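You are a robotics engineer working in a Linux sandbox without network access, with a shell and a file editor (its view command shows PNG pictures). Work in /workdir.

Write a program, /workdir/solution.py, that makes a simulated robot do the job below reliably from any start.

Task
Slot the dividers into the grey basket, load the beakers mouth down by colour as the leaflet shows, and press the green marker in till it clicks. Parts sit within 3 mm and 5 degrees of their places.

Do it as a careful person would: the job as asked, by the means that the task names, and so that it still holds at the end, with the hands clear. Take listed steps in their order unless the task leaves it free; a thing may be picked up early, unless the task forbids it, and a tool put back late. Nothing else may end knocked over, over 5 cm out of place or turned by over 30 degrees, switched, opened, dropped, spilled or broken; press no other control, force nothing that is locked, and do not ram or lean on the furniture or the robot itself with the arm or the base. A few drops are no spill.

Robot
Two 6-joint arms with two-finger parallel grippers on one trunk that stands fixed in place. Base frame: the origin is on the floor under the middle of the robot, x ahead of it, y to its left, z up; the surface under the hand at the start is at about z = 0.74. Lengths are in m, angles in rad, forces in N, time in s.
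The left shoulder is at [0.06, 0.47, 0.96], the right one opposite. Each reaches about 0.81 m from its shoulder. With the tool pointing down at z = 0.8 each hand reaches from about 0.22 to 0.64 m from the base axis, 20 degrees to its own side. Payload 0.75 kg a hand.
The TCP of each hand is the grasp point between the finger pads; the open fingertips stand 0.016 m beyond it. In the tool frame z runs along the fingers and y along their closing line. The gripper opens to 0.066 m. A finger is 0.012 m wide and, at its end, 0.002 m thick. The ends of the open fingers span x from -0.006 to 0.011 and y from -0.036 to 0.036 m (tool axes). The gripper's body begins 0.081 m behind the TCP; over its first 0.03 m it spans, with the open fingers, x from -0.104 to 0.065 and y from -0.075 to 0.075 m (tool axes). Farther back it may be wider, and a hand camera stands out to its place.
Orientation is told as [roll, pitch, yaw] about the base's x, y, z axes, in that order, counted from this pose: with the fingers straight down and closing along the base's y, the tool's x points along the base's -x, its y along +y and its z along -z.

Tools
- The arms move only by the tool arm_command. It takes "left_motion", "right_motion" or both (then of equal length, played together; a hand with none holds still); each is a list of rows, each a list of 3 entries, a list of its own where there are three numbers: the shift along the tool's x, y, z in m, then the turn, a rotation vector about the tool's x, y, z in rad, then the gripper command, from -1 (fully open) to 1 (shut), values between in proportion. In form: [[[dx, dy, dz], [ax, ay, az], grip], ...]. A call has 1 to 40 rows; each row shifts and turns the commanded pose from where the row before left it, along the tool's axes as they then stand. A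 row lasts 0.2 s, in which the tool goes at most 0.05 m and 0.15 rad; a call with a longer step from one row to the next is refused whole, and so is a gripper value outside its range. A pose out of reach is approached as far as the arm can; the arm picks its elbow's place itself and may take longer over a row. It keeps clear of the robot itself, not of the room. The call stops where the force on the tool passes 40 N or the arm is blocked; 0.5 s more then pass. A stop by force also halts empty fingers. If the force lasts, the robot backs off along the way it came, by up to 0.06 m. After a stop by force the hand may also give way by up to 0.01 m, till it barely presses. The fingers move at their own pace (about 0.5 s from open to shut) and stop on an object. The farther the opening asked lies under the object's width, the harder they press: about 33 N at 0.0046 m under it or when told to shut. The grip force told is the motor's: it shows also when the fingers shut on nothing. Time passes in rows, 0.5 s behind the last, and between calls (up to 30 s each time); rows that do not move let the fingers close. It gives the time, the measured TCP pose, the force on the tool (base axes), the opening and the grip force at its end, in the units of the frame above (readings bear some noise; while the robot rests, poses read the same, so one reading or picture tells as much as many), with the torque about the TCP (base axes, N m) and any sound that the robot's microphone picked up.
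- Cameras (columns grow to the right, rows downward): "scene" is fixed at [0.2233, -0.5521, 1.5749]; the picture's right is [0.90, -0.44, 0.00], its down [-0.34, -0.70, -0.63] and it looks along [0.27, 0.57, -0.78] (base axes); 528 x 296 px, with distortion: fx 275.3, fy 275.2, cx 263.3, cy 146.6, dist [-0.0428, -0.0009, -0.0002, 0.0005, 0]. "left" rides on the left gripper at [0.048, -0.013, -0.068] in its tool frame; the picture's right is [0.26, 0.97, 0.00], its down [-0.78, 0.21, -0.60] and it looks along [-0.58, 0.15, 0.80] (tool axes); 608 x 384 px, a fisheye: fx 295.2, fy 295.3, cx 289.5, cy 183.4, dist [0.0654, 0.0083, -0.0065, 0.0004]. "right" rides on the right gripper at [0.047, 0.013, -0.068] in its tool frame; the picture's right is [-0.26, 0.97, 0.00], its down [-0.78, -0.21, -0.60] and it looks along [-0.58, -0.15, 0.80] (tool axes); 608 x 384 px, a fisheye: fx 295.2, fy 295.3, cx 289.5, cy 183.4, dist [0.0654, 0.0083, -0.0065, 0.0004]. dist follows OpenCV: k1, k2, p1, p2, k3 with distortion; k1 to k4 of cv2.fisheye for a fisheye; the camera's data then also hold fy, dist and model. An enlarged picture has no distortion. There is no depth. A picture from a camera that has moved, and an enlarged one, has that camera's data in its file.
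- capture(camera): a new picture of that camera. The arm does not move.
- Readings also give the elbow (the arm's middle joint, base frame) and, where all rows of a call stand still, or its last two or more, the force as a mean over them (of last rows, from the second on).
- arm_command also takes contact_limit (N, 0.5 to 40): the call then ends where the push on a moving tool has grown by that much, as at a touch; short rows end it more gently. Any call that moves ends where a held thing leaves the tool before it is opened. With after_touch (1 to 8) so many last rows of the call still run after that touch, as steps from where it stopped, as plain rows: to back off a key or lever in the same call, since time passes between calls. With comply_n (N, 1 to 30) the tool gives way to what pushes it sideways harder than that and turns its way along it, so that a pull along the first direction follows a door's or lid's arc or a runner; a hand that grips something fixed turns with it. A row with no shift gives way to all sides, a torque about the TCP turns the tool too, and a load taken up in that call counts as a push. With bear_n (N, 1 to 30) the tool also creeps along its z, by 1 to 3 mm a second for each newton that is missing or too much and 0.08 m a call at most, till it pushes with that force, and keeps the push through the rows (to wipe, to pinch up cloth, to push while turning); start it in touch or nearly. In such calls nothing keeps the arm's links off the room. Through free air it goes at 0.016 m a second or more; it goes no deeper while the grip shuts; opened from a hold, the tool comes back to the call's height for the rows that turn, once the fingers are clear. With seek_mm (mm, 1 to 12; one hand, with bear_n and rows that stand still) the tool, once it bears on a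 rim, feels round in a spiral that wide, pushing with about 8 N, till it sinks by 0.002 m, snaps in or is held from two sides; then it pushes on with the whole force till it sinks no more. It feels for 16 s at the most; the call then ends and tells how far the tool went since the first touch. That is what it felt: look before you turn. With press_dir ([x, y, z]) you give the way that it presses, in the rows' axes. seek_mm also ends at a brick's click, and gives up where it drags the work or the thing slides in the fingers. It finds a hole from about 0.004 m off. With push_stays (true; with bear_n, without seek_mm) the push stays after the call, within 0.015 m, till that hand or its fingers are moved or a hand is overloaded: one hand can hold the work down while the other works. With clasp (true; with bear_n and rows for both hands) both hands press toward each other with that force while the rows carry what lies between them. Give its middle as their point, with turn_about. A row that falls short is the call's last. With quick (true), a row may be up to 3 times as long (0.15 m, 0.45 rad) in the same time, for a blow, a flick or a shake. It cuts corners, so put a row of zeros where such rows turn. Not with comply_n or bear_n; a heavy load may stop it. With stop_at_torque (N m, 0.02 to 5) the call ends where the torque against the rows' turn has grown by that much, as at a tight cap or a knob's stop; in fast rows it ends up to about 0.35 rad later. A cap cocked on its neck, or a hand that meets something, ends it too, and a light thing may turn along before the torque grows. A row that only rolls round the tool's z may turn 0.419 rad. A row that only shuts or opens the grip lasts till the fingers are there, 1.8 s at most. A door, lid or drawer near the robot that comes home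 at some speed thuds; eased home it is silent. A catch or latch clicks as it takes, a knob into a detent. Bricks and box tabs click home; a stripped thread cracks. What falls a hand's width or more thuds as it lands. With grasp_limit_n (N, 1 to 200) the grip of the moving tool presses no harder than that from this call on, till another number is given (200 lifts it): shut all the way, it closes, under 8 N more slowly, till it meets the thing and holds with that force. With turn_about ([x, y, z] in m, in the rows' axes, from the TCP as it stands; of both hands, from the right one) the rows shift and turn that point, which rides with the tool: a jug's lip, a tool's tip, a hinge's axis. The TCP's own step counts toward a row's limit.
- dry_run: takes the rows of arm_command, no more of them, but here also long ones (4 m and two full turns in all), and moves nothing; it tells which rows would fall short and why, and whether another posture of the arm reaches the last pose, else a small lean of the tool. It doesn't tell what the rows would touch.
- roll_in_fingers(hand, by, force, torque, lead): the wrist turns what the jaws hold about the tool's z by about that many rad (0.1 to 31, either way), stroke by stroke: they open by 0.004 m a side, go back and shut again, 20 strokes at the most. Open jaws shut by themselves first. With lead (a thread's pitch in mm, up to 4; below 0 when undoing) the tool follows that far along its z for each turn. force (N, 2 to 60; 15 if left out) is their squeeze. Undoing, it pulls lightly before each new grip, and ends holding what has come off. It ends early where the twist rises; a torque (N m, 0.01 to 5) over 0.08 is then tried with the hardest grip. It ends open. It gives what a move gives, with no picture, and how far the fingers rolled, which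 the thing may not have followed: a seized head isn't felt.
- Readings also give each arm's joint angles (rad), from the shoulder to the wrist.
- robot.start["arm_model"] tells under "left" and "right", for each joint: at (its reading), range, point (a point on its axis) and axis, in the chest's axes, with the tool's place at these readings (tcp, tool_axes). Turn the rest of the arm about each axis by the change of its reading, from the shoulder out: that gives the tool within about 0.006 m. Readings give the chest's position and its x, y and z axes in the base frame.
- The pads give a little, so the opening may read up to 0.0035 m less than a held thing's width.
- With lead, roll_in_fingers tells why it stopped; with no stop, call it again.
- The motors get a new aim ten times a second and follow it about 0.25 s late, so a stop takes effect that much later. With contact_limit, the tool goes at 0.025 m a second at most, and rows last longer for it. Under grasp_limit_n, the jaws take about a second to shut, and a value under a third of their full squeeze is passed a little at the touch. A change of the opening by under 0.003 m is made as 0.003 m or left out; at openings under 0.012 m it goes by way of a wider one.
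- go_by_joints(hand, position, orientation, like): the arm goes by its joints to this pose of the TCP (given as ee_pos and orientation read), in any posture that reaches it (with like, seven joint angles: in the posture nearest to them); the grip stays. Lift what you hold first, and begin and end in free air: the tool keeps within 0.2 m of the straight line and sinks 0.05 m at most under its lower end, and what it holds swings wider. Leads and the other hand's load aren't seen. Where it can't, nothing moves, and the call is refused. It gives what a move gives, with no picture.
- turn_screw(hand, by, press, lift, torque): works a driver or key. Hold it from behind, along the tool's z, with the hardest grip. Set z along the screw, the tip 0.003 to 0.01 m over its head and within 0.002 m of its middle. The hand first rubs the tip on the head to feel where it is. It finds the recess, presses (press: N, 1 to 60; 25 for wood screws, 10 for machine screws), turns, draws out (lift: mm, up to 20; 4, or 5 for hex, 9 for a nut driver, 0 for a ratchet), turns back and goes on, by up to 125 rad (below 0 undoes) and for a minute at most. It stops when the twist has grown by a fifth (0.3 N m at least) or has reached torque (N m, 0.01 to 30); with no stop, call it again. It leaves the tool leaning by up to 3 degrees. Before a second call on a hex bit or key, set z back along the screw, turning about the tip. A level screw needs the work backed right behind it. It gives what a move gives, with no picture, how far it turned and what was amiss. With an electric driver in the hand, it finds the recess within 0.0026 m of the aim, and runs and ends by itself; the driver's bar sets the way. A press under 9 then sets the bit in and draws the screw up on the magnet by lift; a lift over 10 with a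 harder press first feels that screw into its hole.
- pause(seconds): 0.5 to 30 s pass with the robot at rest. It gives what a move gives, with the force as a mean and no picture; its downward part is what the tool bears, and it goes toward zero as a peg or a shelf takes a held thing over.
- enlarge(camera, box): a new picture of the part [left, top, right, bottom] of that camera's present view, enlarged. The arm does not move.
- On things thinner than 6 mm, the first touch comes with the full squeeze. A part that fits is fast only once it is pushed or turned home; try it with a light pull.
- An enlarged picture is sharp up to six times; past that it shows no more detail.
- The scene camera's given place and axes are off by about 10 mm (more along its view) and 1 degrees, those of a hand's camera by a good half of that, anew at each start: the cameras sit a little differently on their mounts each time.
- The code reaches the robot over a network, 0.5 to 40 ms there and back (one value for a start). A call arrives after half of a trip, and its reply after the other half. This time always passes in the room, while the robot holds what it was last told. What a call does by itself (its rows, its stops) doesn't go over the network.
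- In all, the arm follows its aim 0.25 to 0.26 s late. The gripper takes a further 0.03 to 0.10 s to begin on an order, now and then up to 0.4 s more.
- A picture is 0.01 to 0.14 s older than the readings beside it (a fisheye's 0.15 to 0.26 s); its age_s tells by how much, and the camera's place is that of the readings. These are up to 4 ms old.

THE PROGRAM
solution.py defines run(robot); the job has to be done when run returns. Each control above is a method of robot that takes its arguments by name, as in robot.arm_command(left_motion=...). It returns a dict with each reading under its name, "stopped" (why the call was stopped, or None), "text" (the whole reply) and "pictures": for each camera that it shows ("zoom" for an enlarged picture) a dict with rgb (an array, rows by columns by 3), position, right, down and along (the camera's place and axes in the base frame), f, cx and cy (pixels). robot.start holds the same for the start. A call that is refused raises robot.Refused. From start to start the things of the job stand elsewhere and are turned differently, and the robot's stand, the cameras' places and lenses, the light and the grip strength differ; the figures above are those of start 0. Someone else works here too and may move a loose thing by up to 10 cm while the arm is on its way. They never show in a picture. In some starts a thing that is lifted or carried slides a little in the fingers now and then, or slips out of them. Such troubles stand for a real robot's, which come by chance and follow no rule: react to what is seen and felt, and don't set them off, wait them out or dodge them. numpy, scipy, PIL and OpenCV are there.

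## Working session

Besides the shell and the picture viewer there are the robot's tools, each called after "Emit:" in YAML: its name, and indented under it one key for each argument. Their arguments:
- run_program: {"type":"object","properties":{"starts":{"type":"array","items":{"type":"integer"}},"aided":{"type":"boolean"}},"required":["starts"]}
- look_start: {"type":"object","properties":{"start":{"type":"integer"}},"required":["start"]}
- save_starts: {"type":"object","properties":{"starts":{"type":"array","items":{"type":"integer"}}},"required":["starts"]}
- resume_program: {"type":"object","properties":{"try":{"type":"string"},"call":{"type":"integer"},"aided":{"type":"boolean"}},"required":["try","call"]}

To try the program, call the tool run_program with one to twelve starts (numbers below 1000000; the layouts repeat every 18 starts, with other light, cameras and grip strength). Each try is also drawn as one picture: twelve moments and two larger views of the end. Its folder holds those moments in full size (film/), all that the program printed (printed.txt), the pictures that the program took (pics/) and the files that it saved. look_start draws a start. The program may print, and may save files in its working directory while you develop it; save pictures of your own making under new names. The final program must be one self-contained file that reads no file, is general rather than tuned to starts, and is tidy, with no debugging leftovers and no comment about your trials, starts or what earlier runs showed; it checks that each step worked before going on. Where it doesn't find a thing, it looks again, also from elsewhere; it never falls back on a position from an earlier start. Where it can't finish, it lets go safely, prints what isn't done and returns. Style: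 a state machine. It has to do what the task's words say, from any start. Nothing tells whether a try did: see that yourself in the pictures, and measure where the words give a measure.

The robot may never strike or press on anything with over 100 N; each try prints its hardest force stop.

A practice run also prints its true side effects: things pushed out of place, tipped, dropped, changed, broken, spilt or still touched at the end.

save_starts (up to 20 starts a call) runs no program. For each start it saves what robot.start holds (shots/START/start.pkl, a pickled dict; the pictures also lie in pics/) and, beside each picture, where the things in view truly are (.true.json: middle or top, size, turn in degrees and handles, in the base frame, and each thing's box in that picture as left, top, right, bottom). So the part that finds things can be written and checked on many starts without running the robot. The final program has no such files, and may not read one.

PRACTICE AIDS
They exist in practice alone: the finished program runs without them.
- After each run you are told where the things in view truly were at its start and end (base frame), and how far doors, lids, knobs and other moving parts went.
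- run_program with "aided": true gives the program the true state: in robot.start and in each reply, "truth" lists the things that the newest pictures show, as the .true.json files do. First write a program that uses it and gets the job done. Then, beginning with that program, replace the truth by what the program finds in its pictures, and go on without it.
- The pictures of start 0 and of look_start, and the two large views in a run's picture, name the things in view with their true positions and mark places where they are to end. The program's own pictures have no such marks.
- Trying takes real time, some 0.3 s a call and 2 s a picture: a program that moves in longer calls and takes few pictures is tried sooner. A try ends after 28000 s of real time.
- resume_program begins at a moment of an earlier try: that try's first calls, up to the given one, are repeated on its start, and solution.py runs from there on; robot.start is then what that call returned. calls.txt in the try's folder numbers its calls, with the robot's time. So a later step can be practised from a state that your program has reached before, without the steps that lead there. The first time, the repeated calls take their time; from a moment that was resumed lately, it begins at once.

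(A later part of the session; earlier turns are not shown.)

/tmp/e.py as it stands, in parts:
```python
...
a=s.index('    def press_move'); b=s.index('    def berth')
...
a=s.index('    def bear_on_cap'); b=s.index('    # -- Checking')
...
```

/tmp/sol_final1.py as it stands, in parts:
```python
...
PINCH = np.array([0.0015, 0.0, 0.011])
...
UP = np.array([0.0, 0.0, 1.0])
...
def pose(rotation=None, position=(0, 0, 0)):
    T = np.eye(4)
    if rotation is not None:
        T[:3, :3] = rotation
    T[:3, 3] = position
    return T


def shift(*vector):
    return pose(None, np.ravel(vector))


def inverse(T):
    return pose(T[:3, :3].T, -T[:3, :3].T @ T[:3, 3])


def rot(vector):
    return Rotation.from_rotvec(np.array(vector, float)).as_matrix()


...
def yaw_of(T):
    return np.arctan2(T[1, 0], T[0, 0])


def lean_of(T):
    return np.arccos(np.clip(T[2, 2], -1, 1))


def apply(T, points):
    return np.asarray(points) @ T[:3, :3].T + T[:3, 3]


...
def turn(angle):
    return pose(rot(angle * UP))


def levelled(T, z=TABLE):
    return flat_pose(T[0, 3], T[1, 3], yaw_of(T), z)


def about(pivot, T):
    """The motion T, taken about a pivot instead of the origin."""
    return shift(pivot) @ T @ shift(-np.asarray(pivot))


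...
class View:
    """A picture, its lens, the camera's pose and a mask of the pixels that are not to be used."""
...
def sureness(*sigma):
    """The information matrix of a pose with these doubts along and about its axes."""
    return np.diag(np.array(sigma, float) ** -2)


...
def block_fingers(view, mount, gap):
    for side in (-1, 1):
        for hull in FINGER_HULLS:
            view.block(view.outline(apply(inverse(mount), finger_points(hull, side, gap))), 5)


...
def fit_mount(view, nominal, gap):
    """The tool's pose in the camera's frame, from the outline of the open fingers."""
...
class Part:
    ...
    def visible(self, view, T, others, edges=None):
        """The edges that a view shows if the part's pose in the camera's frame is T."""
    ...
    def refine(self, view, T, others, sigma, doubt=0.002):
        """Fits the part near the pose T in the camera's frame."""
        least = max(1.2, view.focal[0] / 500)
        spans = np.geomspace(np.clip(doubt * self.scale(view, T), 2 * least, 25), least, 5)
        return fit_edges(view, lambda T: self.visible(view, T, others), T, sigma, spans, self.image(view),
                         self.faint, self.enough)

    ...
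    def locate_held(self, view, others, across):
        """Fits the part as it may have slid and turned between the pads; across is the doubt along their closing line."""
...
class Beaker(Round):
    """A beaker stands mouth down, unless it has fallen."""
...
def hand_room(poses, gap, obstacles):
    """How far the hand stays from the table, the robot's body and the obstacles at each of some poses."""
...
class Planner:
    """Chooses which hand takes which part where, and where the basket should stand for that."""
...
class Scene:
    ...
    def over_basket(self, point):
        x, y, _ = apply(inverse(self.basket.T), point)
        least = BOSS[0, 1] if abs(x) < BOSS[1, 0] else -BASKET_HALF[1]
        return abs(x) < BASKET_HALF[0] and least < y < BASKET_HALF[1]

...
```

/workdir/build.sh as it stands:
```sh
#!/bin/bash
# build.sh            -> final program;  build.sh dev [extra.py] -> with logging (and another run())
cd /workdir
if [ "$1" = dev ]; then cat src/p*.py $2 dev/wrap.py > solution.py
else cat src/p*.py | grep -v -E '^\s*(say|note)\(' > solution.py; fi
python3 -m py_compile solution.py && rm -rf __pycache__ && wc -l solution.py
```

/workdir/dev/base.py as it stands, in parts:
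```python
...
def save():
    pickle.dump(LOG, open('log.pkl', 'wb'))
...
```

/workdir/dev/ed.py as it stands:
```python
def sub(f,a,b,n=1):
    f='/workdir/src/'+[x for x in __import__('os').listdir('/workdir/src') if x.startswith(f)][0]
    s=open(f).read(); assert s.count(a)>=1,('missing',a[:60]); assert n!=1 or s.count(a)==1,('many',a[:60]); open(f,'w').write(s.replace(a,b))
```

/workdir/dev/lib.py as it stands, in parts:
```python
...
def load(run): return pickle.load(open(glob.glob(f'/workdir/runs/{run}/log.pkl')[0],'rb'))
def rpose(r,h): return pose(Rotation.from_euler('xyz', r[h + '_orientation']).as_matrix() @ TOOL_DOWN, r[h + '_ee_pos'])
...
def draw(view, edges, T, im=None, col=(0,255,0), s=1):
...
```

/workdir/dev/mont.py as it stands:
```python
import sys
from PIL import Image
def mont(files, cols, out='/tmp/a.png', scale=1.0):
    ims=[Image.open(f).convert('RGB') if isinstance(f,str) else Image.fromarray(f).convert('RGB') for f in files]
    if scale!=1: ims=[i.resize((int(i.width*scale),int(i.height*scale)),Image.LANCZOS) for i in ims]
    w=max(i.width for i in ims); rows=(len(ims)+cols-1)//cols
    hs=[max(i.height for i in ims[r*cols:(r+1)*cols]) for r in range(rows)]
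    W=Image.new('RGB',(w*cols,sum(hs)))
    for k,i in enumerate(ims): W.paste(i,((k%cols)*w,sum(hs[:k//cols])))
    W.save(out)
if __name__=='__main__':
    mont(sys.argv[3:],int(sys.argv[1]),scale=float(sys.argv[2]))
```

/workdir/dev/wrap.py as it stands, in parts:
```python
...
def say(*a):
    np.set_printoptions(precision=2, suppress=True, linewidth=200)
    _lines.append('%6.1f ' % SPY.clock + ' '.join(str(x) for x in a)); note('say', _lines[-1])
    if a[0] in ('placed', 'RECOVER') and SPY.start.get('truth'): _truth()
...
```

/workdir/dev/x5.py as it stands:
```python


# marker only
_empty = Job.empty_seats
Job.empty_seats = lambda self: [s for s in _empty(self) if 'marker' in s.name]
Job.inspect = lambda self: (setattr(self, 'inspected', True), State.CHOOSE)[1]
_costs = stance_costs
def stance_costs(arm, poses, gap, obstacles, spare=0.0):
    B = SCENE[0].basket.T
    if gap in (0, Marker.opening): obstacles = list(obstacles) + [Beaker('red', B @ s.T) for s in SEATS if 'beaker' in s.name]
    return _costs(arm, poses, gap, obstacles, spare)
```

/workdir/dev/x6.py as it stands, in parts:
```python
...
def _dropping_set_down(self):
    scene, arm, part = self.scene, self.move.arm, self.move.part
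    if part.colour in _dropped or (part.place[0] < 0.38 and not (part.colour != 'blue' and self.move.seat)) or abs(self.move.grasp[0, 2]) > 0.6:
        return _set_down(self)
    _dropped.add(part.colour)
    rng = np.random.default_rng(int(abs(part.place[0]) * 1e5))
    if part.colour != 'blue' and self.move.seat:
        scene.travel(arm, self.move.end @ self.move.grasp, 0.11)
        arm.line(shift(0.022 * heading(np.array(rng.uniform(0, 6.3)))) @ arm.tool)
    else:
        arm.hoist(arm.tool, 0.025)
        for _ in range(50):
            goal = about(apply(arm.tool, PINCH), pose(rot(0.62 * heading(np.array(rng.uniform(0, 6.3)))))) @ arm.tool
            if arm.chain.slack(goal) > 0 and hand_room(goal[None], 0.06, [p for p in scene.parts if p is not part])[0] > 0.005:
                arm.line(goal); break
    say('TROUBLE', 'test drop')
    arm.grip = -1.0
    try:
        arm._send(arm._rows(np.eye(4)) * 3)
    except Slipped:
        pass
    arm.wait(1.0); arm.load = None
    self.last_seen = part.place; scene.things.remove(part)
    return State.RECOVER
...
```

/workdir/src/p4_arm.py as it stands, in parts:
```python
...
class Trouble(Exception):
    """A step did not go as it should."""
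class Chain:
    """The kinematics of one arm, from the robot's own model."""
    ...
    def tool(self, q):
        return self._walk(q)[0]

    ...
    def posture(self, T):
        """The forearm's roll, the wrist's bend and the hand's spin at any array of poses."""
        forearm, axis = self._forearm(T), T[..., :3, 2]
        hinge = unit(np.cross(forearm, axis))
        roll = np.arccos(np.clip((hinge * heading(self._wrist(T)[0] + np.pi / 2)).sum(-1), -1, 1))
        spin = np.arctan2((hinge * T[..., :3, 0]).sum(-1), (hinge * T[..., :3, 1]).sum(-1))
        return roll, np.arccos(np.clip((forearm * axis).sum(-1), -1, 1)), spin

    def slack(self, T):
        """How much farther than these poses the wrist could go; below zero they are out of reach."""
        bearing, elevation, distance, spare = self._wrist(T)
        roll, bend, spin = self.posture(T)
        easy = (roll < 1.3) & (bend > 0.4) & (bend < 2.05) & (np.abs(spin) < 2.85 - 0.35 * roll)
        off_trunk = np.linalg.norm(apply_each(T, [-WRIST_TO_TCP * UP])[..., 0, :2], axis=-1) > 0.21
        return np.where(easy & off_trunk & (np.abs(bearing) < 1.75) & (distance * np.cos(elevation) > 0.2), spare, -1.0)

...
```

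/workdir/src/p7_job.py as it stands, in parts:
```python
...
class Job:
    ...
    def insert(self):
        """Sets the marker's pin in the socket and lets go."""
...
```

```bash
cd /workdir/dev; cat > t_201.py <<'E'
from lib import *
import json
from PIL import Image
st=pickle.load(open(sorted(glob.glob('/workdir/shots/*/start.pkl'))[0],'rb'))
chain=Chain(st['arm_model']['left'],np.array(st['chest position']))
mount=inverse(rpose(st,'left'))@View(st['pictures']['left']).pose
for n in ('1004_left','1023_left'):
    p=json.load(open(f'/workdir/runs/038_start201/pics/{n}.json')); p['rgb']=np.array(Image.open(f'/workdir/runs/038_start201/pics/{n}.png').convert('RGB'))
    v=View(p); tool=v.pose@inverse(mount); print(n,'tool',tool[:3,3]*1e3,'z',tool[:3,2],'x',tool[:3,0],'tilt',np.arccos(-tool[2,2]),'slack',chain.slack(tool),chain.posture(tool))
block_fingers(v,mount,0.05)
for dz in (0,):
  for pin in (0.03,0.05,0.072):
    T=shift(apply(tool,PINCH)-pin*UP)@turn(yaw_of(tool)+np.pi); b=Beaker('red',T)
    T2,fit=b.locate_held(v,[],0.002); print(pin,fit.match,fit.count,apply(T2,b.middle)*1e3,'lean',lean_of(T2),T2[:3,2])
    up=levelled(T2); g=up@inverse(T2)@tool; print('  tool at stand',g[:3,3]*1e3,np.arccos(-g[2,2]),chain.slack(g),hand_room(g[None],0.062,[]))
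E
python3 t_201.py
```

```text
1004_left tool [ 432.08 -113.37  833.08] z [ 0.5  -0.37 -0.78] x [-0.21  0.83 -0.52] tilt 0.674236853893283 slack 0.020209448670553076 (np.float64(0.4178736533351012), np.float64(0.7387786468510154), np.float64(-0.10580937425471636))
1023_left tool [ 379.51 -117.83  901.87] z [ 0.77 -0.3  -0.55] x [ 0.49 -0.26  0.83] tilt 0.9837115188904781 slack 0.04760980779985269 (np.float64(1.0625365098362196), np.float64(0.837122408208629), np.float64(1.7284813553770504))
0.03 0.5803571428571429 65 [ 391.01 -119.42  897.09] lean 0.01601820465828503 [-0.02 -0.    1.  ]
  tool at stand [ 380.26 -117.59  788.95] 0.9713522861671785 0.02129642451071312 [0.02]
0.05 0.559322033898305 66 [ 390.79 -119.1   894.98] lean 0.0240368388923562 [-0.02  0.    1.  ]
  tool at stand [ 380.73 -117.98  791.16] 0.9604229028982327 0.021438999363634137 [0.02]
0.072 0.3358208955223881 45 [ 401.75 -129.8   891.98] lean 0.3301421835801293 [-0.28  0.16  0.95]
  tool at stand [ 395.96 -127.01  801.55] 0.6575527714587369 -0.007054547570065517 [0.04]
```

```bash
cd /workdir/dev; cat >> t_201.py <<'E'
fit=fit_mount(View(json.load(open('/workdir/runs/038_start201/pics/1004_left.json'))|{'rgb':np.array(Image.open('/workdir/runs/038_start201/pics/1004_left.png').convert('RGB'))}),mount,0.066)
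print('mount',fit.match); m=inverse(fit.T); v=View(p); v.pose=tool@m; block_fingers(v,m,0.05)
res=[]
for pin in (0.03,0.04,0.05,0.06,0.072):
  for tip in (-0.3,-0.15,0,0.15,0.3):
    pt=apply(tool,PINCH); T=about(pt,pose(rot(tip*tool[:3,1])))@shift(pt-pin*UP)@turn(np.arctan2(tool[1,1],tool[0,1])-np.pi/2); b=Beaker('red',T)
    f=b.refine(v,inverse(v.pose)@T,[],sureness(0.006,0.002,0.006,0.05,0.15,0.003),0.004); T2=v.pose@f.T
    res.append((f.match,f.count,pin,tip,T2))
res.sort(key=lambda r:-r[0])
for r in res[:5]: print(r[:4],'lean',lean_of(r[4]),r[4][:3,2],'pinch in beaker',apply(inverse(r[4])@tool,PINCH)*1e3)
b=Beaker('red',res[0][4]); T=inverse(v.pose)@b.T
Image.fromarray(draw(v,b.visible(v,T,[]),T,s=2)).save('/tmp/a.png')
up=levelled(b.T); g=up@inverse(b.T)@tool; print('  tool at stand',g[:3,3]*1e3,np.arccos(-g[2,2]),chain.slack(g),chain.posture(g),hand_room(g[None],0.062,[]))
E
python3 t_201.py | tail -7
```

```text
mount 0.7625
(np.float64(0.9824561403508771), 112, 0.05, -0.3) lean 0.07979347006206694 [ 0.01 -0.08  1.  ] pinch in beaker [-2.42 -0.21 46.21]
(np.float64(0.9736842105263158), 111, 0.05, 0) lean 0.0797440786641423 [ 0.01 -0.08  1.  ] pinch in beaker [-2.41 -0.23 46.21]
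(np.float64(0.9649122807017544), 110, 0.05, -0.15) lean 0.07981132408185936 [ 0.01 -0.08  1.  ] pinch in beaker [-2.41 -0.22 46.22]
(np.float64(0.8771929824561403), 100, 0.04, 0.15) lean 0.07850188965183934 [ 0.01 -0.08  1.  ] pinch in beaker [-2.45 -0.19 46.16]
(np.float64(0.8103448275862069), 94, 0.06, -0.15) lean 0.07823184309937786 [ 0.01 -0.08  1.  ] pinch in beaker [-2.47 -0.19 46.45]
  tool at stand [ 378.86 -113.84  790.63] 1.0258569966943782 -1.0 (np.float64(1.37884833458537), np.float64(0.7126898036774792), np.float64(1.276797659850083)) [0.01]
```

View /tmp/a.png

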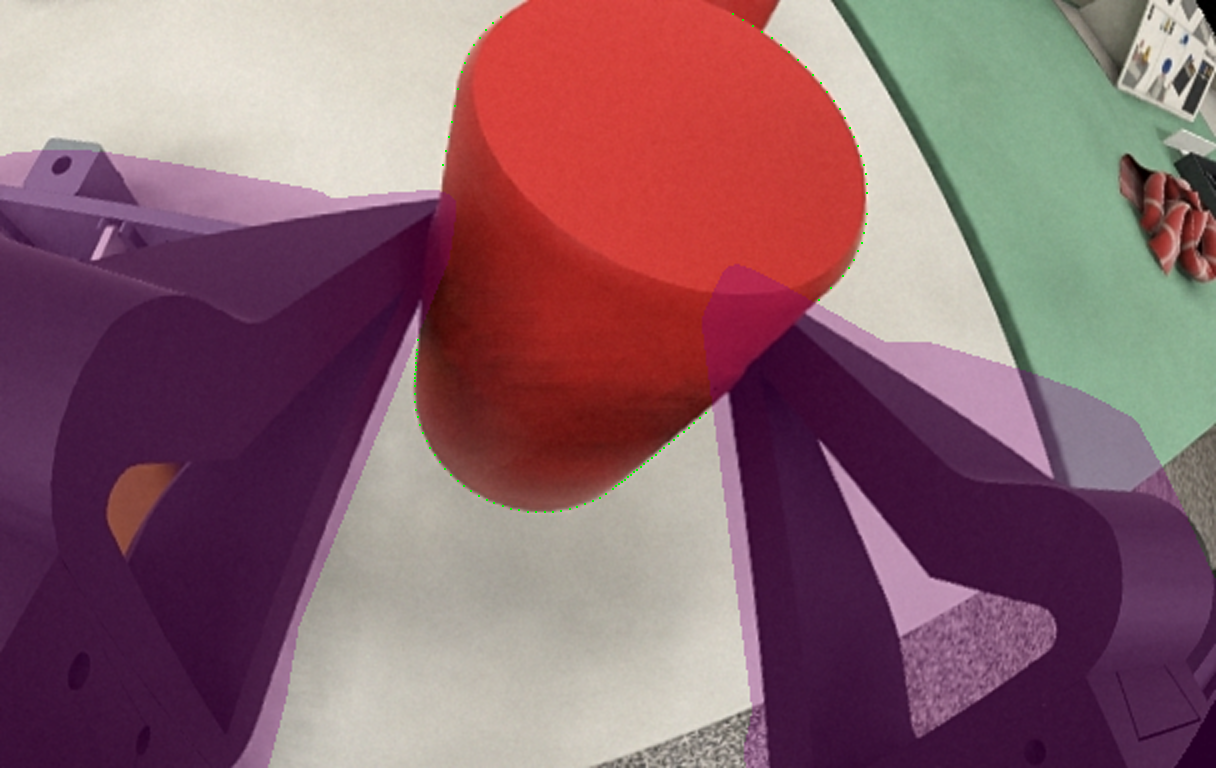

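```bash
cd /workdir; python3 - <<'E'
import sys
sys.path.insert(0,'/workdir/dev')
from ed import sub
sub('p7', """        if end is None:
            raise Trouble(f'the {move.part.name} cannot be put down as it is held')
        move.end = end
        return end @ inverse(move.arm.hold)
""", """        if end is None:
            return self.leaning_goal()
        move.end = end
        return end @ inverse(move.arm.hold)

    def leaning_goal(self):
        \"\"\"The planned stance, shifted so that a beaker which has tipped a little in the fingers just touches the table.\"\"\"
        move, planned = self.move, self.move.end @ self.move.grasp
        T = planned @ move.arm.hold
        say('  leaning', lean_of(inverse(move.end) @ T))
        if move.seat or lean_of(inverse(move.end) @ T) > 0.2:
            raise Trouble(f'the {move.part.name} cannot be put down as it is held')
        wanted, rings = apply(move.end, move.part.rings), apply(T, move.part.rings)
        return shift(*(wanted - rings).mean(0)[:2], wanted[:, 2].min() - rings[:, 2].min()) @ planned
""")
E
sed -i 's/except Slipped/except Trouble/' dev/x6.py; cp dev/x6.py dev/x7.py; cat >> dev/x7.py <<'E'
_berth = Planner.berth
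_refused = []
def _fussy_berth(self, arm, T, liked):
    if not self.scene.over_basket(T[:3, 3]):
        return None
    if isinstance(arm.load, Beaker) and not _refused:
        _refused.append(1); return None
    return _berth(self, arm, T, liked)
Planner.berth = _fussy_berth
E
grep -n "def shift" -A4 src/p1*; grep -n "def lean_of" -A3 src/p1*; ./build.sh dev dev/x5.py
```

```text
71:def shift(*vector):
72-    return pose(None, np.ravel(vector))
73-
74-
75-def inverse(T):
106:def lean_of(T):
107-    return np.arccos(np.clip(T[2, 2], -1, 1))
108-
109-
2969 solution.py
```

Emit:
run_program:
  starts: [1025,1023,1027,1005,1009,1043,1035,1036,1037,1038,1039,1040]
  aided: true

```text
start 1025: the program ran to its end; ended at 317 s after 206 calls; force stops 0; side effects: none; picture: runs/040_start1025/film.png
truly, at the start (base frame, m): grey beaker basket middle [0.392, 0.024, 0.766], turned -3.0 degrees; long black divider middle [0.407, 0.28, 0.768], turned -53.0 degrees; short white divider middle [0.448, 0.312, 0.768], turned 127.0 degrees; long black divider middle [0.49, 0.343, 0.768], turned -53.0 degrees; short white divider middle [0.531, 0.375, 0.768], turned 127.0 degrees; blue beaker middle [0.302, -0.149, 0.784], turned 91.0 degrees; blue beaker middle [0.42, -0.235, 0.784], turned 101.0 degrees; blue beaker middle [0.531, -0.368, 0.784], turned 85.0 degrees; yellow beaker middle [0.313, -0.257, 0.784], turned 98.0 degrees; yellow beaker middle [0.445, -0.346, 0.784], turned 68.0 degrees; yellow beaker middle [0.584, -0.142, 0.784], turned 59.0 degrees; red beaker middle [0.336, -0.372, 0.784], turned 98.0 degrees; red beaker middle [0.445, -0.151, 0.784], turned 88.0 degrees; red beaker middle [0.56, -0.275, 0.784], turned 119.0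 degrees; green marker middle [0.283, 0.202, 0.756], turned -66.0 degrees; marker block middle [0.283, 0.202, 0.747], turned -66.0 degrees
truly, at the end (base frame, m): grey beaker basket middle [0.392, 0.023, 0.766], turned -3.0 degrees; long black divider middle [0.407, 0.28, 0.768], turned -53.0 degrees; short white divider middle [0.448, 0.312, 0.768], turned 127.0 degrees; long black divider middle [0.49, 0.343, 0.768], turned -53.0 degrees; short white divider middle [0.531, 0.375, 0.768], turned 127.0 degrees; blue beaker middle [0.302, -0.149, 0.784], turned 91.0 degrees; blue beaker middle [0.42, -0.235, 0.784], turned 101.0 degrees; blue beaker middle [0.531, -0.368, 0.784], turned 85.0 degrees; yellow beaker middle [0.313, -0.257, 0.784], turned 98.0 degrees; yellow beaker middle [0.445, -0.346, 0.784], turned 68.0 degrees; yellow beaker middle [0.584, -0.142, 0.784], turned 59.0 degrees; red beaker middle [0.336, -0.372, 0.784], turned 98.0 degrees; red beaker middle [0.445, -0.151, 0.784], turned 88.0 degrees; red beaker middle [0.56, -0.275, 0.784], turned 119.0 degrees; green marker middle [0.387, -0.087, 0.795], turned 10.0 degrees; steel baffle middle [0.465, 0.631, 0.749], turned -90.0 degrees

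start 1023: the program ran to its end; ended at 357 s after 240 calls; force stops 0; side effects: none; picture: runs/040_start1023/film.png
truly, at the start (base frame, m): grey beaker basket middle [0.532, 0.062, 0.766], turned 22.0 degrees; long black divider middle [0.521, 0.358, 0.768], turned -89.0 degrees; short white divider middle [0.573, 0.359, 0.768], turned 91.0 degrees; long black divider middle [0.625, 0.359, 0.768], turned -89.0 degrees; short white divider middle [0.677, 0.36, 0.768], turned 91.0 degrees; blue beaker middle [0.407, -0.158, 0.784], turned 61.0 degrees; blue beaker middle [0.501, -0.249, 0.784], turned 93.0 degrees; blue beaker middle [0.653, -0.324, 0.784], turned 86.0 degrees; yellow beaker middle [0.41, -0.261, 0.784], turned 85.0 degrees; yellow beaker middle [0.549, -0.355, 0.784], turned 83.0 degrees; yellow beaker middle [0.647, -0.173, 0.784], turned 92.0 degrees; red beaker middle [0.449, -0.381, 0.784], turned 65.0 degrees; red beaker middle [0.505, -0.153, 0.784], turned 82.0 degrees; red beaker middle [0.631, -0.247, 0.784], turned 90.0 degrees; green marker middle [0.373, 0.268, 0.756], turned -109.0 degrees; marker block middle [0.373, 0.268, 0.747], turned -109.0 degrees
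truly, at the end (base frame, m): grey beaker basket middle [0.515, 0.089, 0.766], turned -1.0 degrees; long black divider middle [0.521, 0.358, 0.768], turned -89.0 degrees; short white divider middle [0.573, 0.359, 0.768], turned 91.0 degrees; long black divider middle [0.625, 0.359, 0.768], turned -89.0 degrees; short white divider middle [0.677, 0.36, 0.768], turned 91.0 degrees; blue beaker middle [0.407, -0.158, 0.784], turned 61.0 degrees; blue beaker middle [0.501, -0.249, 0.784], turned 93.0 degrees; blue beaker middle [0.653, -0.324, 0.784], turned 86.0 degrees; yellow beaker middle [0.41, -0.261, 0.784], turned 85.0 degrees; yellow beaker middle [0.549, -0.355, 0.784], turned 83.0 degrees; yellow beaker middle [0.647, -0.173, 0.784], turned 92.0 degrees; red beaker middle [0.449, -0.381, 0.784], turned 65.0 degrees; red beaker middle [0.505, -0.153, 0.784], turned 82.0 degrees; red beaker middle [0.631, -0.247, 0.784], turned 90.0 degrees; green marker middle [0.512, -0.021, 0.794], turned -9.0 degrees; marker block middle [0.371, 0.269, 0.747], turned -110.0 degrees

start 1027: the program ran to its end; ended at 354 s after 237 calls; force stops 0; side effects: none; picture: runs/040_start1027/film.png
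truly, at the start (base frame, m): grey beaker basket middle [0.478, 0.018, 0.766], turned 82.0 degrees; long black divider middle [0.454, 0.346, 0.768], turned -97.0 degrees; short white divider middle [0.506, 0.34, 0.768], turned 83.0 degrees; long black divider middle [0.558, 0.334, 0.768], turned -97.0 degrees; short white divider middle [0.609, 0.328, 0.768], turned 83.0 degrees; blue beaker middle [0.39, -0.197, 0.784], turned 83.0 degrees; blue beaker middle [0.54, -0.296, 0.784], turned 101.0 degrees; blue beaker middle [0.728, -0.345, 0.784], turned 103.0 degrees; yellow beaker middle [0.421, -0.283, 0.784], turned 116.0 degrees; yellow beaker middle [0.571, -0.39, 0.784], turned 109.0 degrees; yellow beaker middle [0.632, -0.209, 0.784], turned 65.0 degrees; red beaker middle [0.39, -0.381, 0.784], turned 93.0 degrees; red beaker middle [0.536, -0.174, 0.784], turned 68.0 degrees; red beaker middle [0.631, -0.293, 0.784], turned 94.0 degrees; green marker middle [0.352, 0.251, 0.756], turned -51.0 degrees; marker block middle [0.352, 0.251, 0.747], turned -51.0 degrees
truly, at the end (base frame, m): grey beaker basket middle [0.449, 0.049, 0.766], turned 99.0 degrees; long black divider middle [0.454, 0.346, 0.768], turned -97.0 degrees; short white divider middle [0.506, 0.34, 0.768], turned 83.0 degrees; long black divider middle [0.558, 0.334, 0.768], turned -97.0 degrees; short white divider middle [0.609, 0.328, 0.768], turned 83.0 degrees; blue beaker middle [0.39, -0.197, 0.784], turned 83.0 degrees; blue beaker middle [0.54, -0.296, 0.784], turned 101.0 degrees; blue beaker middle [0.728, -0.345, 0.784], turned 103.0 degrees; yellow beaker middle [0.421, -0.283, 0.784], turned 116.0 degrees; yellow beaker middle [0.571, -0.39, 0.784], turned 109.0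 degrees; yellow beaker middle [0.632, -0.209, 0.784], turned 65.0 degrees; red beaker middle [0.39, -0.381, 0.784], turned 93.0 degrees; red beaker middle [0.536, -0.174, 0.784], turned 68.0 degrees; red beaker middle [0.631, -0.293, 0.784], turned 94.0 degrees; green marker middle [0.558, 0.065, 0.795], turned 172.0 degrees; steel baffle middle [0.565, 0.581, 0.749], turned -90.0 degrees

start 1005: the program ran to its end; ended at 336 s after 213 calls; force stops 0; side effects: none; picture: runs/040_start1005/film.png
truly, at the start (base frame, m): grey beaker basket middle [0.532, 0.062, 0.766], turned 22.0 degrees; long black divider middle [0.521, 0.358, 0.768], turned -89.0 degrees; short white divider middle [0.573, 0.359, 0.768], turned 91.0 degrees; long black divider middle [0.625, 0.359, 0.768], turned -89.0 degrees; short white divider middle [0.677, 0.36, 0.768], turned 91.0 degrees; blue beaker middle [0.407, -0.158, 0.784], turned 61.0 degrees; blue beaker middle [0.501, -0.249, 0.784], turned 93.0 degrees; blue beaker middle [0.653, -0.324, 0.784], turned 86.0 degrees; yellow beaker middle [0.41, -0.261, 0.784], turned 85.0 degrees; yellow beaker middle [0.549, -0.355, 0.784], turned 83.0 degrees; yellow beaker middle [0.647, -0.173, 0.784], turned 92.0 degrees; red beaker middle [0.449, -0.381, 0.784], turned 65.0 degrees; red beaker middle [0.505, -0.153, 0.784], turned 82.0 degrees; red beaker middle [0.631, -0.247, 0.784], turned 90.0 degrees; green marker middle [0.373, 0.268, 0.756], turned -109.0 degrees; marker block middle [0.373, 0.268, 0.747], turned -109.0 degrees
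truly, at the end (base frame, m): grey beaker basket middle [0.515, 0.088, 0.766], turned -2.0 degrees; long black divider middle [0.521, 0.358, 0.768], turned -89.0 degrees; short white divider middle [0.573, 0.359, 0.768], turned 91.0 degrees; long black divider middle [0.625, 0.359, 0.768], turned -89.0 degrees; short white divider middle [0.677, 0.36, 0.768], turned 91.0 degrees; blue beaker middle [0.407, -0.158, 0.784], turned 61.0 degrees; blue beaker middle [0.501, -0.249, 0.784], turned 93.0 degrees; blue beaker middle [0.653, -0.324, 0.784], turned 86.0 degrees; yellow beaker middle [0.41, -0.261, 0.784], turned 85.0 degrees; yellow beaker middle [0.549, -0.355, 0.784], turned 83.0 degrees; yellow beaker middle [0.647, -0.173, 0.784], turned 92.0 degrees; red beaker middle [0.449, -0.381, 0.784], turned 65.0 degrees; red beaker middle [0.505, -0.153, 0.784], turned 82.0 degrees; red beaker middle [0.631, -0.247, 0.784], turned 90.0 degrees; green marker middle [0.511, -0.022, 0.794], turned -10.0 degrees; marker block middle [0.372, 0.269, 0.747], turned -109.0 degrees

start 1009: the program ran to its end; ended at 337 s after 209 calls; force stops 0; side effects: none; picture: runs/040_start1009/film.png
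truly, at the start (base frame, m): grey beaker basket middle [0.478, 0.018, 0.766], turned 82.0 degrees; long black divider middle [0.454, 0.346, 0.768], turned -97.0 degrees; short white divider middle [0.506, 0.34, 0.768], turned 83.0 degrees; long black divider middle [0.558, 0.334, 0.768], turned -97.0 degrees; short white divider middle [0.609, 0.328, 0.768], turned 83.0 degrees; blue beaker middle [0.39, -0.197, 0.784], turned 83.0 degrees; blue beaker middle [0.54, -0.296, 0.784], turned 101.0 degrees; blue beaker middle [0.728, -0.345, 0.784], turned 103.0 degrees; yellow beaker middle [0.421, -0.283, 0.784], turned 116.0 degrees; yellow beaker middle [0.571, -0.39, 0.784], turned 109.0 degrees; yellow beaker middle [0.632, -0.209, 0.784], turned 65.0 degrees; red beaker middle [0.39, -0.381, 0.784], turned 93.0 degrees; red beaker middle [0.536, -0.174, 0.784], turned 68.0 degrees; red beaker middle [0.631, -0.293, 0.784], turned 94.0 degrees; green marker middle [0.352, 0.251, 0.756], turned -51.0 degrees; marker block middle [0.352, 0.251, 0.747], turned -51.0 degrees
truly, at the end (base frame, m): grey beaker basket middle [0.449, 0.048, 0.766], turned 105.0 degrees; long black divider middle [0.454, 0.346, 0.768], turned -97.0 degrees; short white divider middle [0.506, 0.34, 0.768], turned 83.0 degrees; long black divider middle [0.558, 0.334, 0.768], turned -97.0 degrees; short white divider middle [0.609, 0.328, 0.768], turned 83.0 degrees; blue beaker middle [0.39, -0.197, 0.784], turned 83.0 degrees; blue beaker middle [0.54, -0.296, 0.784], turned 101.0 degrees; blue beaker middle [0.728, -0.345, 0.784], turned 103.0 degrees; yellow beaker middle [0.421, -0.283, 0.784], turned 116.0 degrees; yellow beaker middle [0.571, -0.39, 0.784], turned 109.0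 degrees; yellow beaker middle [0.632, -0.209, 0.784], turned 65.0 degrees; red beaker middle [0.39, -0.381, 0.784], turned 93.0 degrees; red beaker middle [0.536, -0.174, 0.784], turned 68.0 degrees; red beaker middle [0.631, -0.293, 0.784], turned 94.0 degrees; green marker middle [0.555, 0.077, 0.795], turned 90.0 degrees; steel baffle middle [0.565, 0.581, 0.749], turned -90.0 degrees

start 1043: the program ran to its end; ended at 322 s after 227 calls; force stops 0; side effects: none; picture: runs/040_start1043/film.png
truly, at the start (base frame, m): grey beaker basket middle [0.392, 0.024, 0.766], turned -3.0 degrees; long black divider middle [0.407, 0.28, 0.768], turned -53.0 degrees; short white divider middle [0.448, 0.312, 0.768], turned 127.0 degrees; long black divider middle [0.49, 0.343, 0.768], turned -53.0 degrees; short white divider middle [0.531, 0.375, 0.768], turned 127.0 degrees; blue beaker middle [0.302, -0.149, 0.784], turned 91.0 degrees; blue beaker middle [0.42, -0.235, 0.784], turned 101.0 degrees; blue beaker middle [0.531, -0.368, 0.784], turned 85.0 degrees; yellow beaker middle [0.313, -0.257, 0.784], turned 98.0 degrees; yellow beaker middle [0.445, -0.346, 0.784], turned 68.0 degrees; yellow beaker middle [0.584, -0.142, 0.784], turned 59.0 degrees; red beaker middle [0.336, -0.372, 0.784], turned 98.0 degrees; red beaker middle [0.445, -0.151, 0.784], turned 88.0 degrees; red beaker middle [0.56, -0.275, 0.784], turned 119.0 degrees; green marker middle [0.283, 0.202, 0.756], turned -66.0 degrees; marker block middle [0.283, 0.202, 0.747], turned -66.0 degrees
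truly, at the end (base frame, m): grey beaker basket middle [0.391, 0.024, 0.766], turned -3.0 degrees; long black divider middle [0.407, 0.28, 0.768], turned -53.0 degrees; short white divider middle [0.448, 0.312, 0.768], turned 127.0 degrees; long black divider middle [0.49, 0.343, 0.768], turned -53.0 degrees; short white divider middle [0.531, 0.375, 0.768], turned 127.0 degrees; blue beaker middle [0.302, -0.149, 0.784], turned 91.0 degrees; blue beaker middle [0.42, -0.235, 0.784], turned 101.0 degrees; blue beaker middle [0.531, -0.368, 0.784], turned 85.0 degrees; yellow beaker middle [0.313, -0.257, 0.784], turned 98.0 degrees; yellow beaker middle [0.445, -0.346, 0.784], turned 68.0 degrees; yellow beaker middle [0.584, -0.142, 0.784], turned 59.0 degrees; red beaker middle [0.336, -0.372, 0.784], turned 98.0 degrees; red beaker middle [0.445, -0.151, 0.784], turned 88.0 degrees; red beaker middle [0.56, -0.275, 0.784], turned 119.0 degrees; green marker middle [0.386, -0.086, 0.795], turned 10.0 degrees; divider stand middle [0.469, 0.327, 0.75], turned -53.0 degrees

start 1035: the program ran to its end; ended at 289 s after 188 calls; force stops 0; side effects: none; picture: runs/040_start1035/film.png
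truly, at the start (base frame, m): grey beaker basket middle [0.529, 0.044, 0.766], turned 161.0 degrees; long black divider middle [0.546, 0.354, 0.768], turned -82.0 degrees; short white divider middle [0.597, 0.361, 0.768], turned 98.0 degrees; long black divider middle [0.648, 0.369, 0.768], turned -82.0 degrees; short white divider middle [0.7, 0.376, 0.768], turned 98.0 degrees; blue beaker middle [0.362, -0.162, 0.784], turned 106.0 degrees; blue beaker middle [0.525, -0.247, 0.784], turned 119.0 degrees; blue beaker middle [0.693, -0.323, 0.784], turned 87.0 degrees; yellow beaker middle [0.403, -0.246, 0.784], turned 83.0 degrees; yellow beaker middle [0.551, -0.364, 0.784], turned 106.0 degrees; yellow beaker middle [0.627, -0.173, 0.784], turned 93.0 degrees; red beaker middle [0.429, -0.389, 0.784], turned 97.0 degrees; red beaker middle [0.531, -0.155, 0.784], turned 90.0 degrees; red beaker middle [0.749, -0.197, 0.784], turned 93.0 degrees; green marker middle [0.442, 0.291, 0.756], turned -111.0 degrees; marker block middle [0.442, 0.291, 0.747], turned -111.0 degrees
truly, at the end (base frame, m): grey beaker basket middle [0.53, 0.043, 0.766], turned 161.0 degrees; long black divider middle [0.546, 0.354, 0.768], turned -82.0 degrees; short white divider middle [0.597, 0.361, 0.768], turned 98.0 degrees; long black divider middle [0.648, 0.369, 0.768], turned -82.0 degrees; short white divider middle [0.7, 0.376, 0.768], turned 98.0 degrees; blue beaker middle [0.362, -0.162, 0.784], turned 106.0 degrees; blue beaker middle [0.525, -0.247, 0.784], turned 119.0 degrees; blue beaker middle [0.693, -0.323, 0.784], turned 87.0 degrees; yellow beaker middle [0.403, -0.246, 0.784], turned 83.0 degrees; yellow beaker middle [0.551, -0.364, 0.784], turned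 106.0 degrees; yellow beaker middle [0.627, -0.173, 0.784], turned 93.0 degrees; red beaker middle [0.429, -0.389, 0.784], turned 97.0 degrees; red beaker middle [0.531, -0.155, 0.784], turned 90.0 degrees; red beaker middle [0.749, -0.197, 0.784], turned 93.0 degrees; green marker middle [0.566, 0.147, 0.795], turned -152.0 degrees; marker block middle [0.441, 0.291, 0.747], turned -111.0 degrees

start 1036: the program ran to its end; ended at 338 s after 234 calls; force stops 0; side effects: none; picture: runs/040_start1036/film.png
truly, at the start (base frame, m): grey beaker basket middle [0.537, 0.049, 0.766], turned -74.0 degrees; long black divider middle [0.443, 0.436, 0.768], turned -126.0 degrees; short white divider middle [0.485, 0.405, 0.768], turned 54.0 degrees; long black divider middle [0.527, 0.375, 0.768], turned -126.0 degrees; short white divider middle [0.569, 0.345, 0.768], turned 54.0 degrees; blue beaker middle [0.322, -0.097, 0.784], turned 84.0 degrees; blue beaker middle [0.474, -0.258, 0.784], turned 82.0 degrees; blue beaker middle [0.657, -0.353, 0.784], turned 116.0 degrees; yellow beaker middle [0.336, -0.255, 0.784], turned 66.0 degrees; yellow beaker middle [0.562, -0.342, 0.784], turned 72.0 degrees; yellow beaker middle [0.594, -0.172, 0.784], turned 90.0 degrees; red beaker middle [0.42, -0.357, 0.784], turned 114.0 degrees; red beaker middle [0.462, -0.16, 0.784], turned 92.0 degrees; red beaker middle [0.682, -0.232, 0.784], turned 63.0 degrees; green marker middle [0.313, 0.279, 0.756], turned -76.0 degrees; marker block middle [0.313, 0.279, 0.747], turned -76.0 degrees
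truly, at the end (base frame, m): grey beaker basket middle [0.536, 0.049, 0.766], turned -74.0 degrees; long black divider middle [0.443, 0.436, 0.768], turned -126.0 degrees; short white divider middle [0.485, 0.405, 0.768], turned 54.0 degrees; long black divider middle [0.527, 0.375, 0.768], turned -126.0 degrees; short white divider middle [0.569, 0.345, 0.768], turned 54.0 degrees; blue beaker middle [0.322, -0.097, 0.784], turned 84.0 degrees; blue beaker middle [0.474, -0.258, 0.784], turned 82.0 degrees; blue beaker middle [0.657, -0.353, 0.784], turned 116.0 degrees; yellow beaker middle [0.336, -0.255, 0.784], turned 66.0 degrees; yellow beaker middle [0.562, -0.342, 0.784], turned 72.0 degrees; yellow beaker middle [0.594, -0.172, 0.784], turned 90.0 degrees; red beaker middle [0.42, -0.357, 0.784], turned 114.0 degrees; red beaker middle [0.462, -0.16, 0.784], turned 92.0 degrees; red beaker middle [0.682, -0.232, 0.784], turned 63.0 degrees; green marker middle [0.43, 0.019, 0.794], turned -55.0 degrees; divider stand middle [0.506, 0.39, 0.75], turned -126.0 degrees

start 1037: the program ran to its end; ended at 261 s after 181 calls; force stops 0; side effects: none; picture: runs/040_start1037/film.png
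truly, at the start (base frame, m): grey beaker basket middle [0.508, -0.013, 0.766], turned -100.0 degrees; long black divider middle [0.443, 0.275, 0.768], turned -75.0 degrees; short white divider middle [0.493, 0.288, 0.768], turned 105.0 degrees; long black divider middle [0.544, 0.301, 0.768], turned -75.0 degrees; short white divider middle [0.594, 0.314, 0.768], turned 105.0 degrees; blue beaker middle [0.32, -0.224, 0.784], turned 70.0 degrees; blue beaker middle [0.458, -0.33, 0.784], turned 92.0 degrees; blue beaker middle [0.68, -0.45, 0.784], turned 111.0 degrees; yellow beaker middle [0.316, -0.342, 0.784], turned 120.0 degrees; yellow beaker middle [0.469, -0.433, 0.784], turned 97.0 degrees; yellow beaker middle [0.611, -0.244, 0.784], turned 64.0 degrees; red beaker middle [0.33, -0.431, 0.784], turned 87.0 degrees; red beaker middle [0.485, -0.218, 0.784], turned 89.0 degrees; red beaker middle [0.621, -0.347, 0.784], turned 87.0 degrees; green marker middle [0.323, 0.199, 0.756], turned -61.0 degrees; marker block middle [0.323, 0.199, 0.747], turned -61.0 degrees
truly, at the end (base frame, m): grey beaker basket middle [0.507, -0.014, 0.766], turned -100.0 degrees; long black divider middle [0.443, 0.275, 0.768], turned -75.0 degrees; short white divider middle [0.493, 0.288, 0.768], turned 105.0 degrees; long black divider middle [0.544, 0.301, 0.768], turned -75.0 degrees; short white divider middle [0.594, 0.314, 0.768], turned 105.0 degrees; blue beaker middle [0.32, -0.224, 0.784], turned 70.0 degrees; blue beaker middle [0.458, -0.33, 0.784], turned 92.0 degrees; blue beaker middle [0.68, -0.45, 0.784], turned 111.0 degrees; yellow beaker middle [0.316, -0.342, 0.784], turned 120.0 degrees; yellow beaker middle [0.469, -0.433, 0.784], turned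 97.0 degrees; yellow beaker middle [0.611, -0.244, 0.784], turned 64.0 degrees; red beaker middle [0.33, -0.431, 0.784], turned 87.0 degrees; red beaker middle [0.485, -0.218, 0.784], turned 89.0 degrees; red beaker middle [0.621, -0.347, 0.784], turned 87.0 degrees; green marker middle [0.399, 0.005, 0.794], turned -46.0 degrees; steel baffle middle [0.515, 0.531, 0.749], turned -90.0 degrees

start 1038: the program ran to its end; ended at 278 s after 185 calls; force stops 0; side effects: none; picture: runs/040_start1038/film.png
truly, at the start (base frame, m): grey beaker basket middle [0.409, 0.058, 0.766], turned -90.0 degrees; long black divider middle [0.446, 0.386, 0.768], turned -122.0 degrees; short white divider middle [0.49, 0.359, 0.768], turned 58.0 degrees; long black divider middle [0.534, 0.331, 0.768], turned -122.0 degrees; short white divider middle [0.578, 0.304, 0.768], turned 58.0 degrees; blue beaker middle [0.319, -0.137, 0.784], turned 78.0 degrees; blue beaker middle [0.435, -0.24, 0.784], turned 105.0 degrees; blue beaker middle [0.53, -0.364, 0.784], turned 87.0 degrees; yellow beaker middle [0.283, -0.243, 0.784], turned 91.0 degrees; yellow beaker middle [0.445, -0.336, 0.784], turned 90.0 degrees; yellow beaker middle [0.517, -0.152, 0.784], turned 92.0 degrees; red beaker middle [0.333, -0.354, 0.784], turned 102.0 degrees; red beaker middle [0.433, -0.124, 0.784], turned 82.0 degrees; red beaker middle [0.546, -0.234, 0.784], turned 93.0 degrees; green marker middle [0.331, 0.291, 0.756], turned -104.0 degrees; marker block middle [0.331, 0.291, 0.747], turned -104.0 degrees
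truly, at the end (base frame, m): grey beaker basket middle [0.409, 0.058, 0.766], turned -90.0 degrees; long black divider middle [0.446, 0.386, 0.768], turned -122.0 degrees; short white divider middle [0.49, 0.359, 0.768], turned 58.0 degrees; long black divider middle [0.534, 0.331, 0.768], turned -122.0 degrees; short white divider middle [0.578, 0.304, 0.768], turned 58.0 degrees; blue beaker middle [0.319, -0.137, 0.784], turned 78.0 degrees; blue beaker middle [0.435, -0.24, 0.784], turned 105.0 degrees; blue beaker middle [0.53, -0.364, 0.784], turned 87.0 degrees; yellow beaker middle [0.283, -0.243, 0.784], turned 91.0 degrees; yellow beaker middle [0.445, -0.336, 0.784], turned 90.0 degrees; yellow beaker middle [0.517, -0.152, 0.784], turned 92.0 degrees; red beaker middle [0.333, -0.354, 0.784], turned 102.0 degrees; red beaker middle [0.433, -0.124, 0.784], turned 82.0 degrees; red beaker middle [0.546, -0.234, 0.784], turned 93.0 degrees; green marker middle [0.299, 0.057, 0.795], turned -93.0 degrees; marker block middle [0.331, 0.291, 0.747], turned -104.0 degrees

start 1039: the program ran to its end; ended at 316 s after 210 calls; force stops 0; side effects: none; picture: runs/040_start1039/film.png
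truly, at the start (base frame, m): grey beaker basket middle [0.517, 0.223, 0.766], turned -91.0 degrees; long black divider middle [0.398, 0.499, 0.768], turned -89.0 degrees; short white divider middle [0.45, 0.5, 0.768], turned 91.0 degrees; long black divider middle [0.502, 0.501, 0.768], turned -89.0 degrees; short white divider middle [0.554, 0.502, 0.768], turned 91.0 degrees; blue beaker middle [0.4, 0.041, 0.784], turned 104.0 degrees; blue beaker middle [0.474, -0.108, 0.784], turned 79.0 degrees; blue beaker middle [0.594, -0.229, 0.784], turned 101.0 degrees; yellow beaker middle [0.362, -0.101, 0.784], turned 72.0 degrees; yellow beaker middle [0.467, -0.192, 0.784], turned 81.0 degrees; yellow beaker middle [0.574, 0.003, 0.784], turned 111.0 degrees; red beaker middle [0.352, -0.218, 0.784], turned 98.0 degrees; red beaker middle [0.482, -0.023, 0.784], turned 84.0 degrees; red beaker middle [0.617, -0.094, 0.784], turned 85.0 degrees; green marker middle [0.295, 0.349, 0.756], turned -101.0 degrees; marker block middle [0.295, 0.349, 0.747], turned -101.0 degrees
truly, at the end (base frame, m): grey beaker basket middle [0.517, 0.222, 0.766], turned -91.0 degrees; long black divider middle [0.398, 0.499, 0.768], turned -89.0 degrees; short white divider middle [0.45, 0.5, 0.768], turned 91.0 degrees; long black divider middle [0.502, 0.501, 0.768], turned -89.0 degrees; short white divider middle [0.554, 0.502, 0.768], turned 91.0 degrees; blue beaker middle [0.4, 0.041, 0.784], turned 104.0 degrees; blue beaker middle [0.474, -0.108, 0.784], turned 79.0 degrees; blue beaker middle [0.594, -0.229, 0.784], turned 101.0 degrees; yellow beaker middle [0.362, -0.101, 0.784], turned 72.0 degrees; yellow beaker middle [0.467, -0.192, 0.784], turned 81.0 degrees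; yellow beaker middle [0.574, 0.003, 0.784], turned 111.0 degrees; red beaker middle [0.352, -0.218, 0.784], turned 98.0 degrees; red beaker middle [0.482, -0.023, 0.784], turned 84.0 degrees; red beaker middle [0.617, -0.094, 0.784], turned 85.0 degrees; green marker middle [0.407, 0.224, 0.794], turned -101.0 degrees; divider stand middle [0.476, 0.5, 0.75], turned -89.0 degrees

start 1040: the program ran to its end; ended at 306 s after 200 calls; force stops 0; side effects: none; picture: runs/040_start1040/film.png
truly, at the start (base frame, m): grey beaker basket middle [0.504, -0.025, 0.766], turned -76.0 degrees; long black divider middle [0.424, 0.298, 0.768], turned -108.0 degrees; short white divider middle [0.474, 0.282, 0.768], turned 72.0 degrees; long black divider middle [0.523, 0.267, 0.768], turned -108.0 degrees; short white divider middle [0.573, 0.251, 0.768], turned 72.0 degrees; blue beaker middle [0.315, -0.222, 0.784], turned 85.0 degrees; blue beaker middle [0.491, -0.332, 0.784], turned 91.0 degrees; blue beaker middle [0.636, -0.464, 0.784], turned 98.0 degrees; yellow beaker middle [0.378, -0.308, 0.784], turned 84.0 degrees; yellow beaker middle [0.493, -0.427, 0.784], turned 57.0 degrees; yellow beaker middle [0.576, -0.263, 0.784], turned 77.0 degrees; red beaker middle [0.361, -0.466, 0.784], turned 120.0 degrees; red beaker middle [0.491, -0.242, 0.784], turned 104.0 degrees; red beaker middle [0.656, -0.298, 0.784], turned 91.0 degrees; green marker middle [0.296, 0.084, 0.756], turned -97.0 degrees; marker block middle [0.296, 0.084, 0.747], turned -97.0 degrees
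truly, at the end (base frame, m): grey beaker basket middle [0.503, -0.025, 0.766], turned -76.0 degrees; long black divider middle [0.424, 0.298, 0.768], turned -108.0 degrees; short white divider middle [0.474, 0.282, 0.768], turned 72.0 degrees; long black divider middle [0.523, 0.267, 0.768], turned -108.0 degrees; short white divider middle [0.573, 0.251, 0.768], turned 72.0 degrees; blue beaker middle [0.315, -0.222, 0.784], turned 85.0 degrees; blue beaker middle [0.491, -0.332, 0.784], turned 91.0 degrees; blue beaker middle [0.636, -0.464, 0.784], turned 98.0 degrees; yellow beaker middle [0.378, -0.308, 0.784], turned 84.0 degrees; yellow beaker middle [0.493, -0.427, 0.784], turned 57.0 degrees; yellow beaker middle [0.576, -0.263, 0.784], turned 77.0 degrees; red beaker middle [0.361, -0.466, 0.784], turned 120.0 degrees; red beaker middle [0.491, -0.242, 0.784], turned 104.0 degrees; red beaker middle [0.656, -0.298, 0.784], turned 91.0 degrees; green marker middle [0.396, -0.052, 0.795], turned -121.0 degrees; black filter handle middle [0.35, 0.6, 0.765], turned -90.0 degrees
```

```bash
cd /workdir/dev; cat > t_rel2.py <<'E'
from lib import *
np.set_printoptions(precision=1,suppress=True,linewidth=200)
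for run in sorted(glob.glob('/workdir/runs/%s_*'%sys.argv[1])):
    log=load(os.path.basename(run)); state=''; calls=[]; out=[]; first=True
    for e in log:
        if e[0]=='note' and e[1]=='say':
            w=e[2].split()
            if len(w)==2 and w[1].isupper(): state=w[1]
            if w[1]=='socket' and first and state=='PRESS': out.append(' '.join(w[1:])); first=False
            if w[1]=='in' and state=='INSERT': out.append('in '+w[-1])
            if w[1]=='TRUTH': out.append(w[-1])
        if e[0]=='call':
            calls.append(e)
            if state=='INSERT' and 'grasp_limit_n' in e[2]:
                s=[k for k in e[2] if 'motion' in k][0][:-7]
                p=[np.array(c[3][s+'_ee_pos'])*1e3 for c in calls[-2:]]
                out.append('%s'%(p[1]-p[0]))
    print(os.path.basename(run)[4:],' | '.join(out))
E
python3 t_rel2.py 040
```

```text
start1005 in ] | [-0.5  0.8 -1.7] | socket 0.83 160 [-0.38 0.56 4.95] [-0.79 1.12] | 0.5
start1009 in 7.17] | [-0.4  1.6 -6.4] | socket 0.83 154 [-0.17 -0.76 9.9 ] [ 0.55 -2.43] | 0.8/3
start1023 in 4.55] | [-0.6  0.5 -3. ] | socket 0.83 167 [0.09 0.3 4.2 ] [0.26 0.03] | 1.2
start1025 in 5.37] | [-1.2  2.4 -7.2] | socket 0.87 183 [0.11 1.39 2.78] [0.34 2.37] | 0.9
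start1027 in 5.12] | [-3.7  1.7 -5.6] | socket 0.86 169 [0.21 0.12 5.03] [1.12 0.17] | 1.4
start1035 in 4.65] | [-1.6  1.2 -4.8] | socket 0.87 179 [0.13 0.09 4. ] [ 0.69 -0.08] | 0.5
start1036 in 7.52] | in 5.45] | [-1.   0.6 -1.7] | socket 0.86 170 [-0.69 -0.18 4.31] [-2.12 -1.98] | 0.6
start1037 in 4.92] | [ 0.1  1.6 -4.8] | socket 0.85 169 [0.11 0.86 4.21] [0.11 1.49] | 0.6
start1038 in 5.66] | [-1.8  3.  -6. ] | socket 0.79 157 [-0.35 0.35 3.91] [-1.49 -0.93] | 1.1/2
start1039 in 4.35] | [-1.4 -0.2 -3.4] | socket 0.82 193 [-0.05 0.3 4.34] [-0.73 -0.12] | 0.5
start1040 in 9.97] | in 6.46] | [-0.3 -1.3 -2.8] | socket 0.83 154 [0.23 0.1 5.04] [ 0.52 -1.21] | 0.7/2
start1043 in 9.56] | in 8.71] | in 5.47] | [-0.3  0.4 -0.4] | socket 0.80 165 [-0.06 0.44 3.69] [-0.46 0.14] | 0.9/2
```

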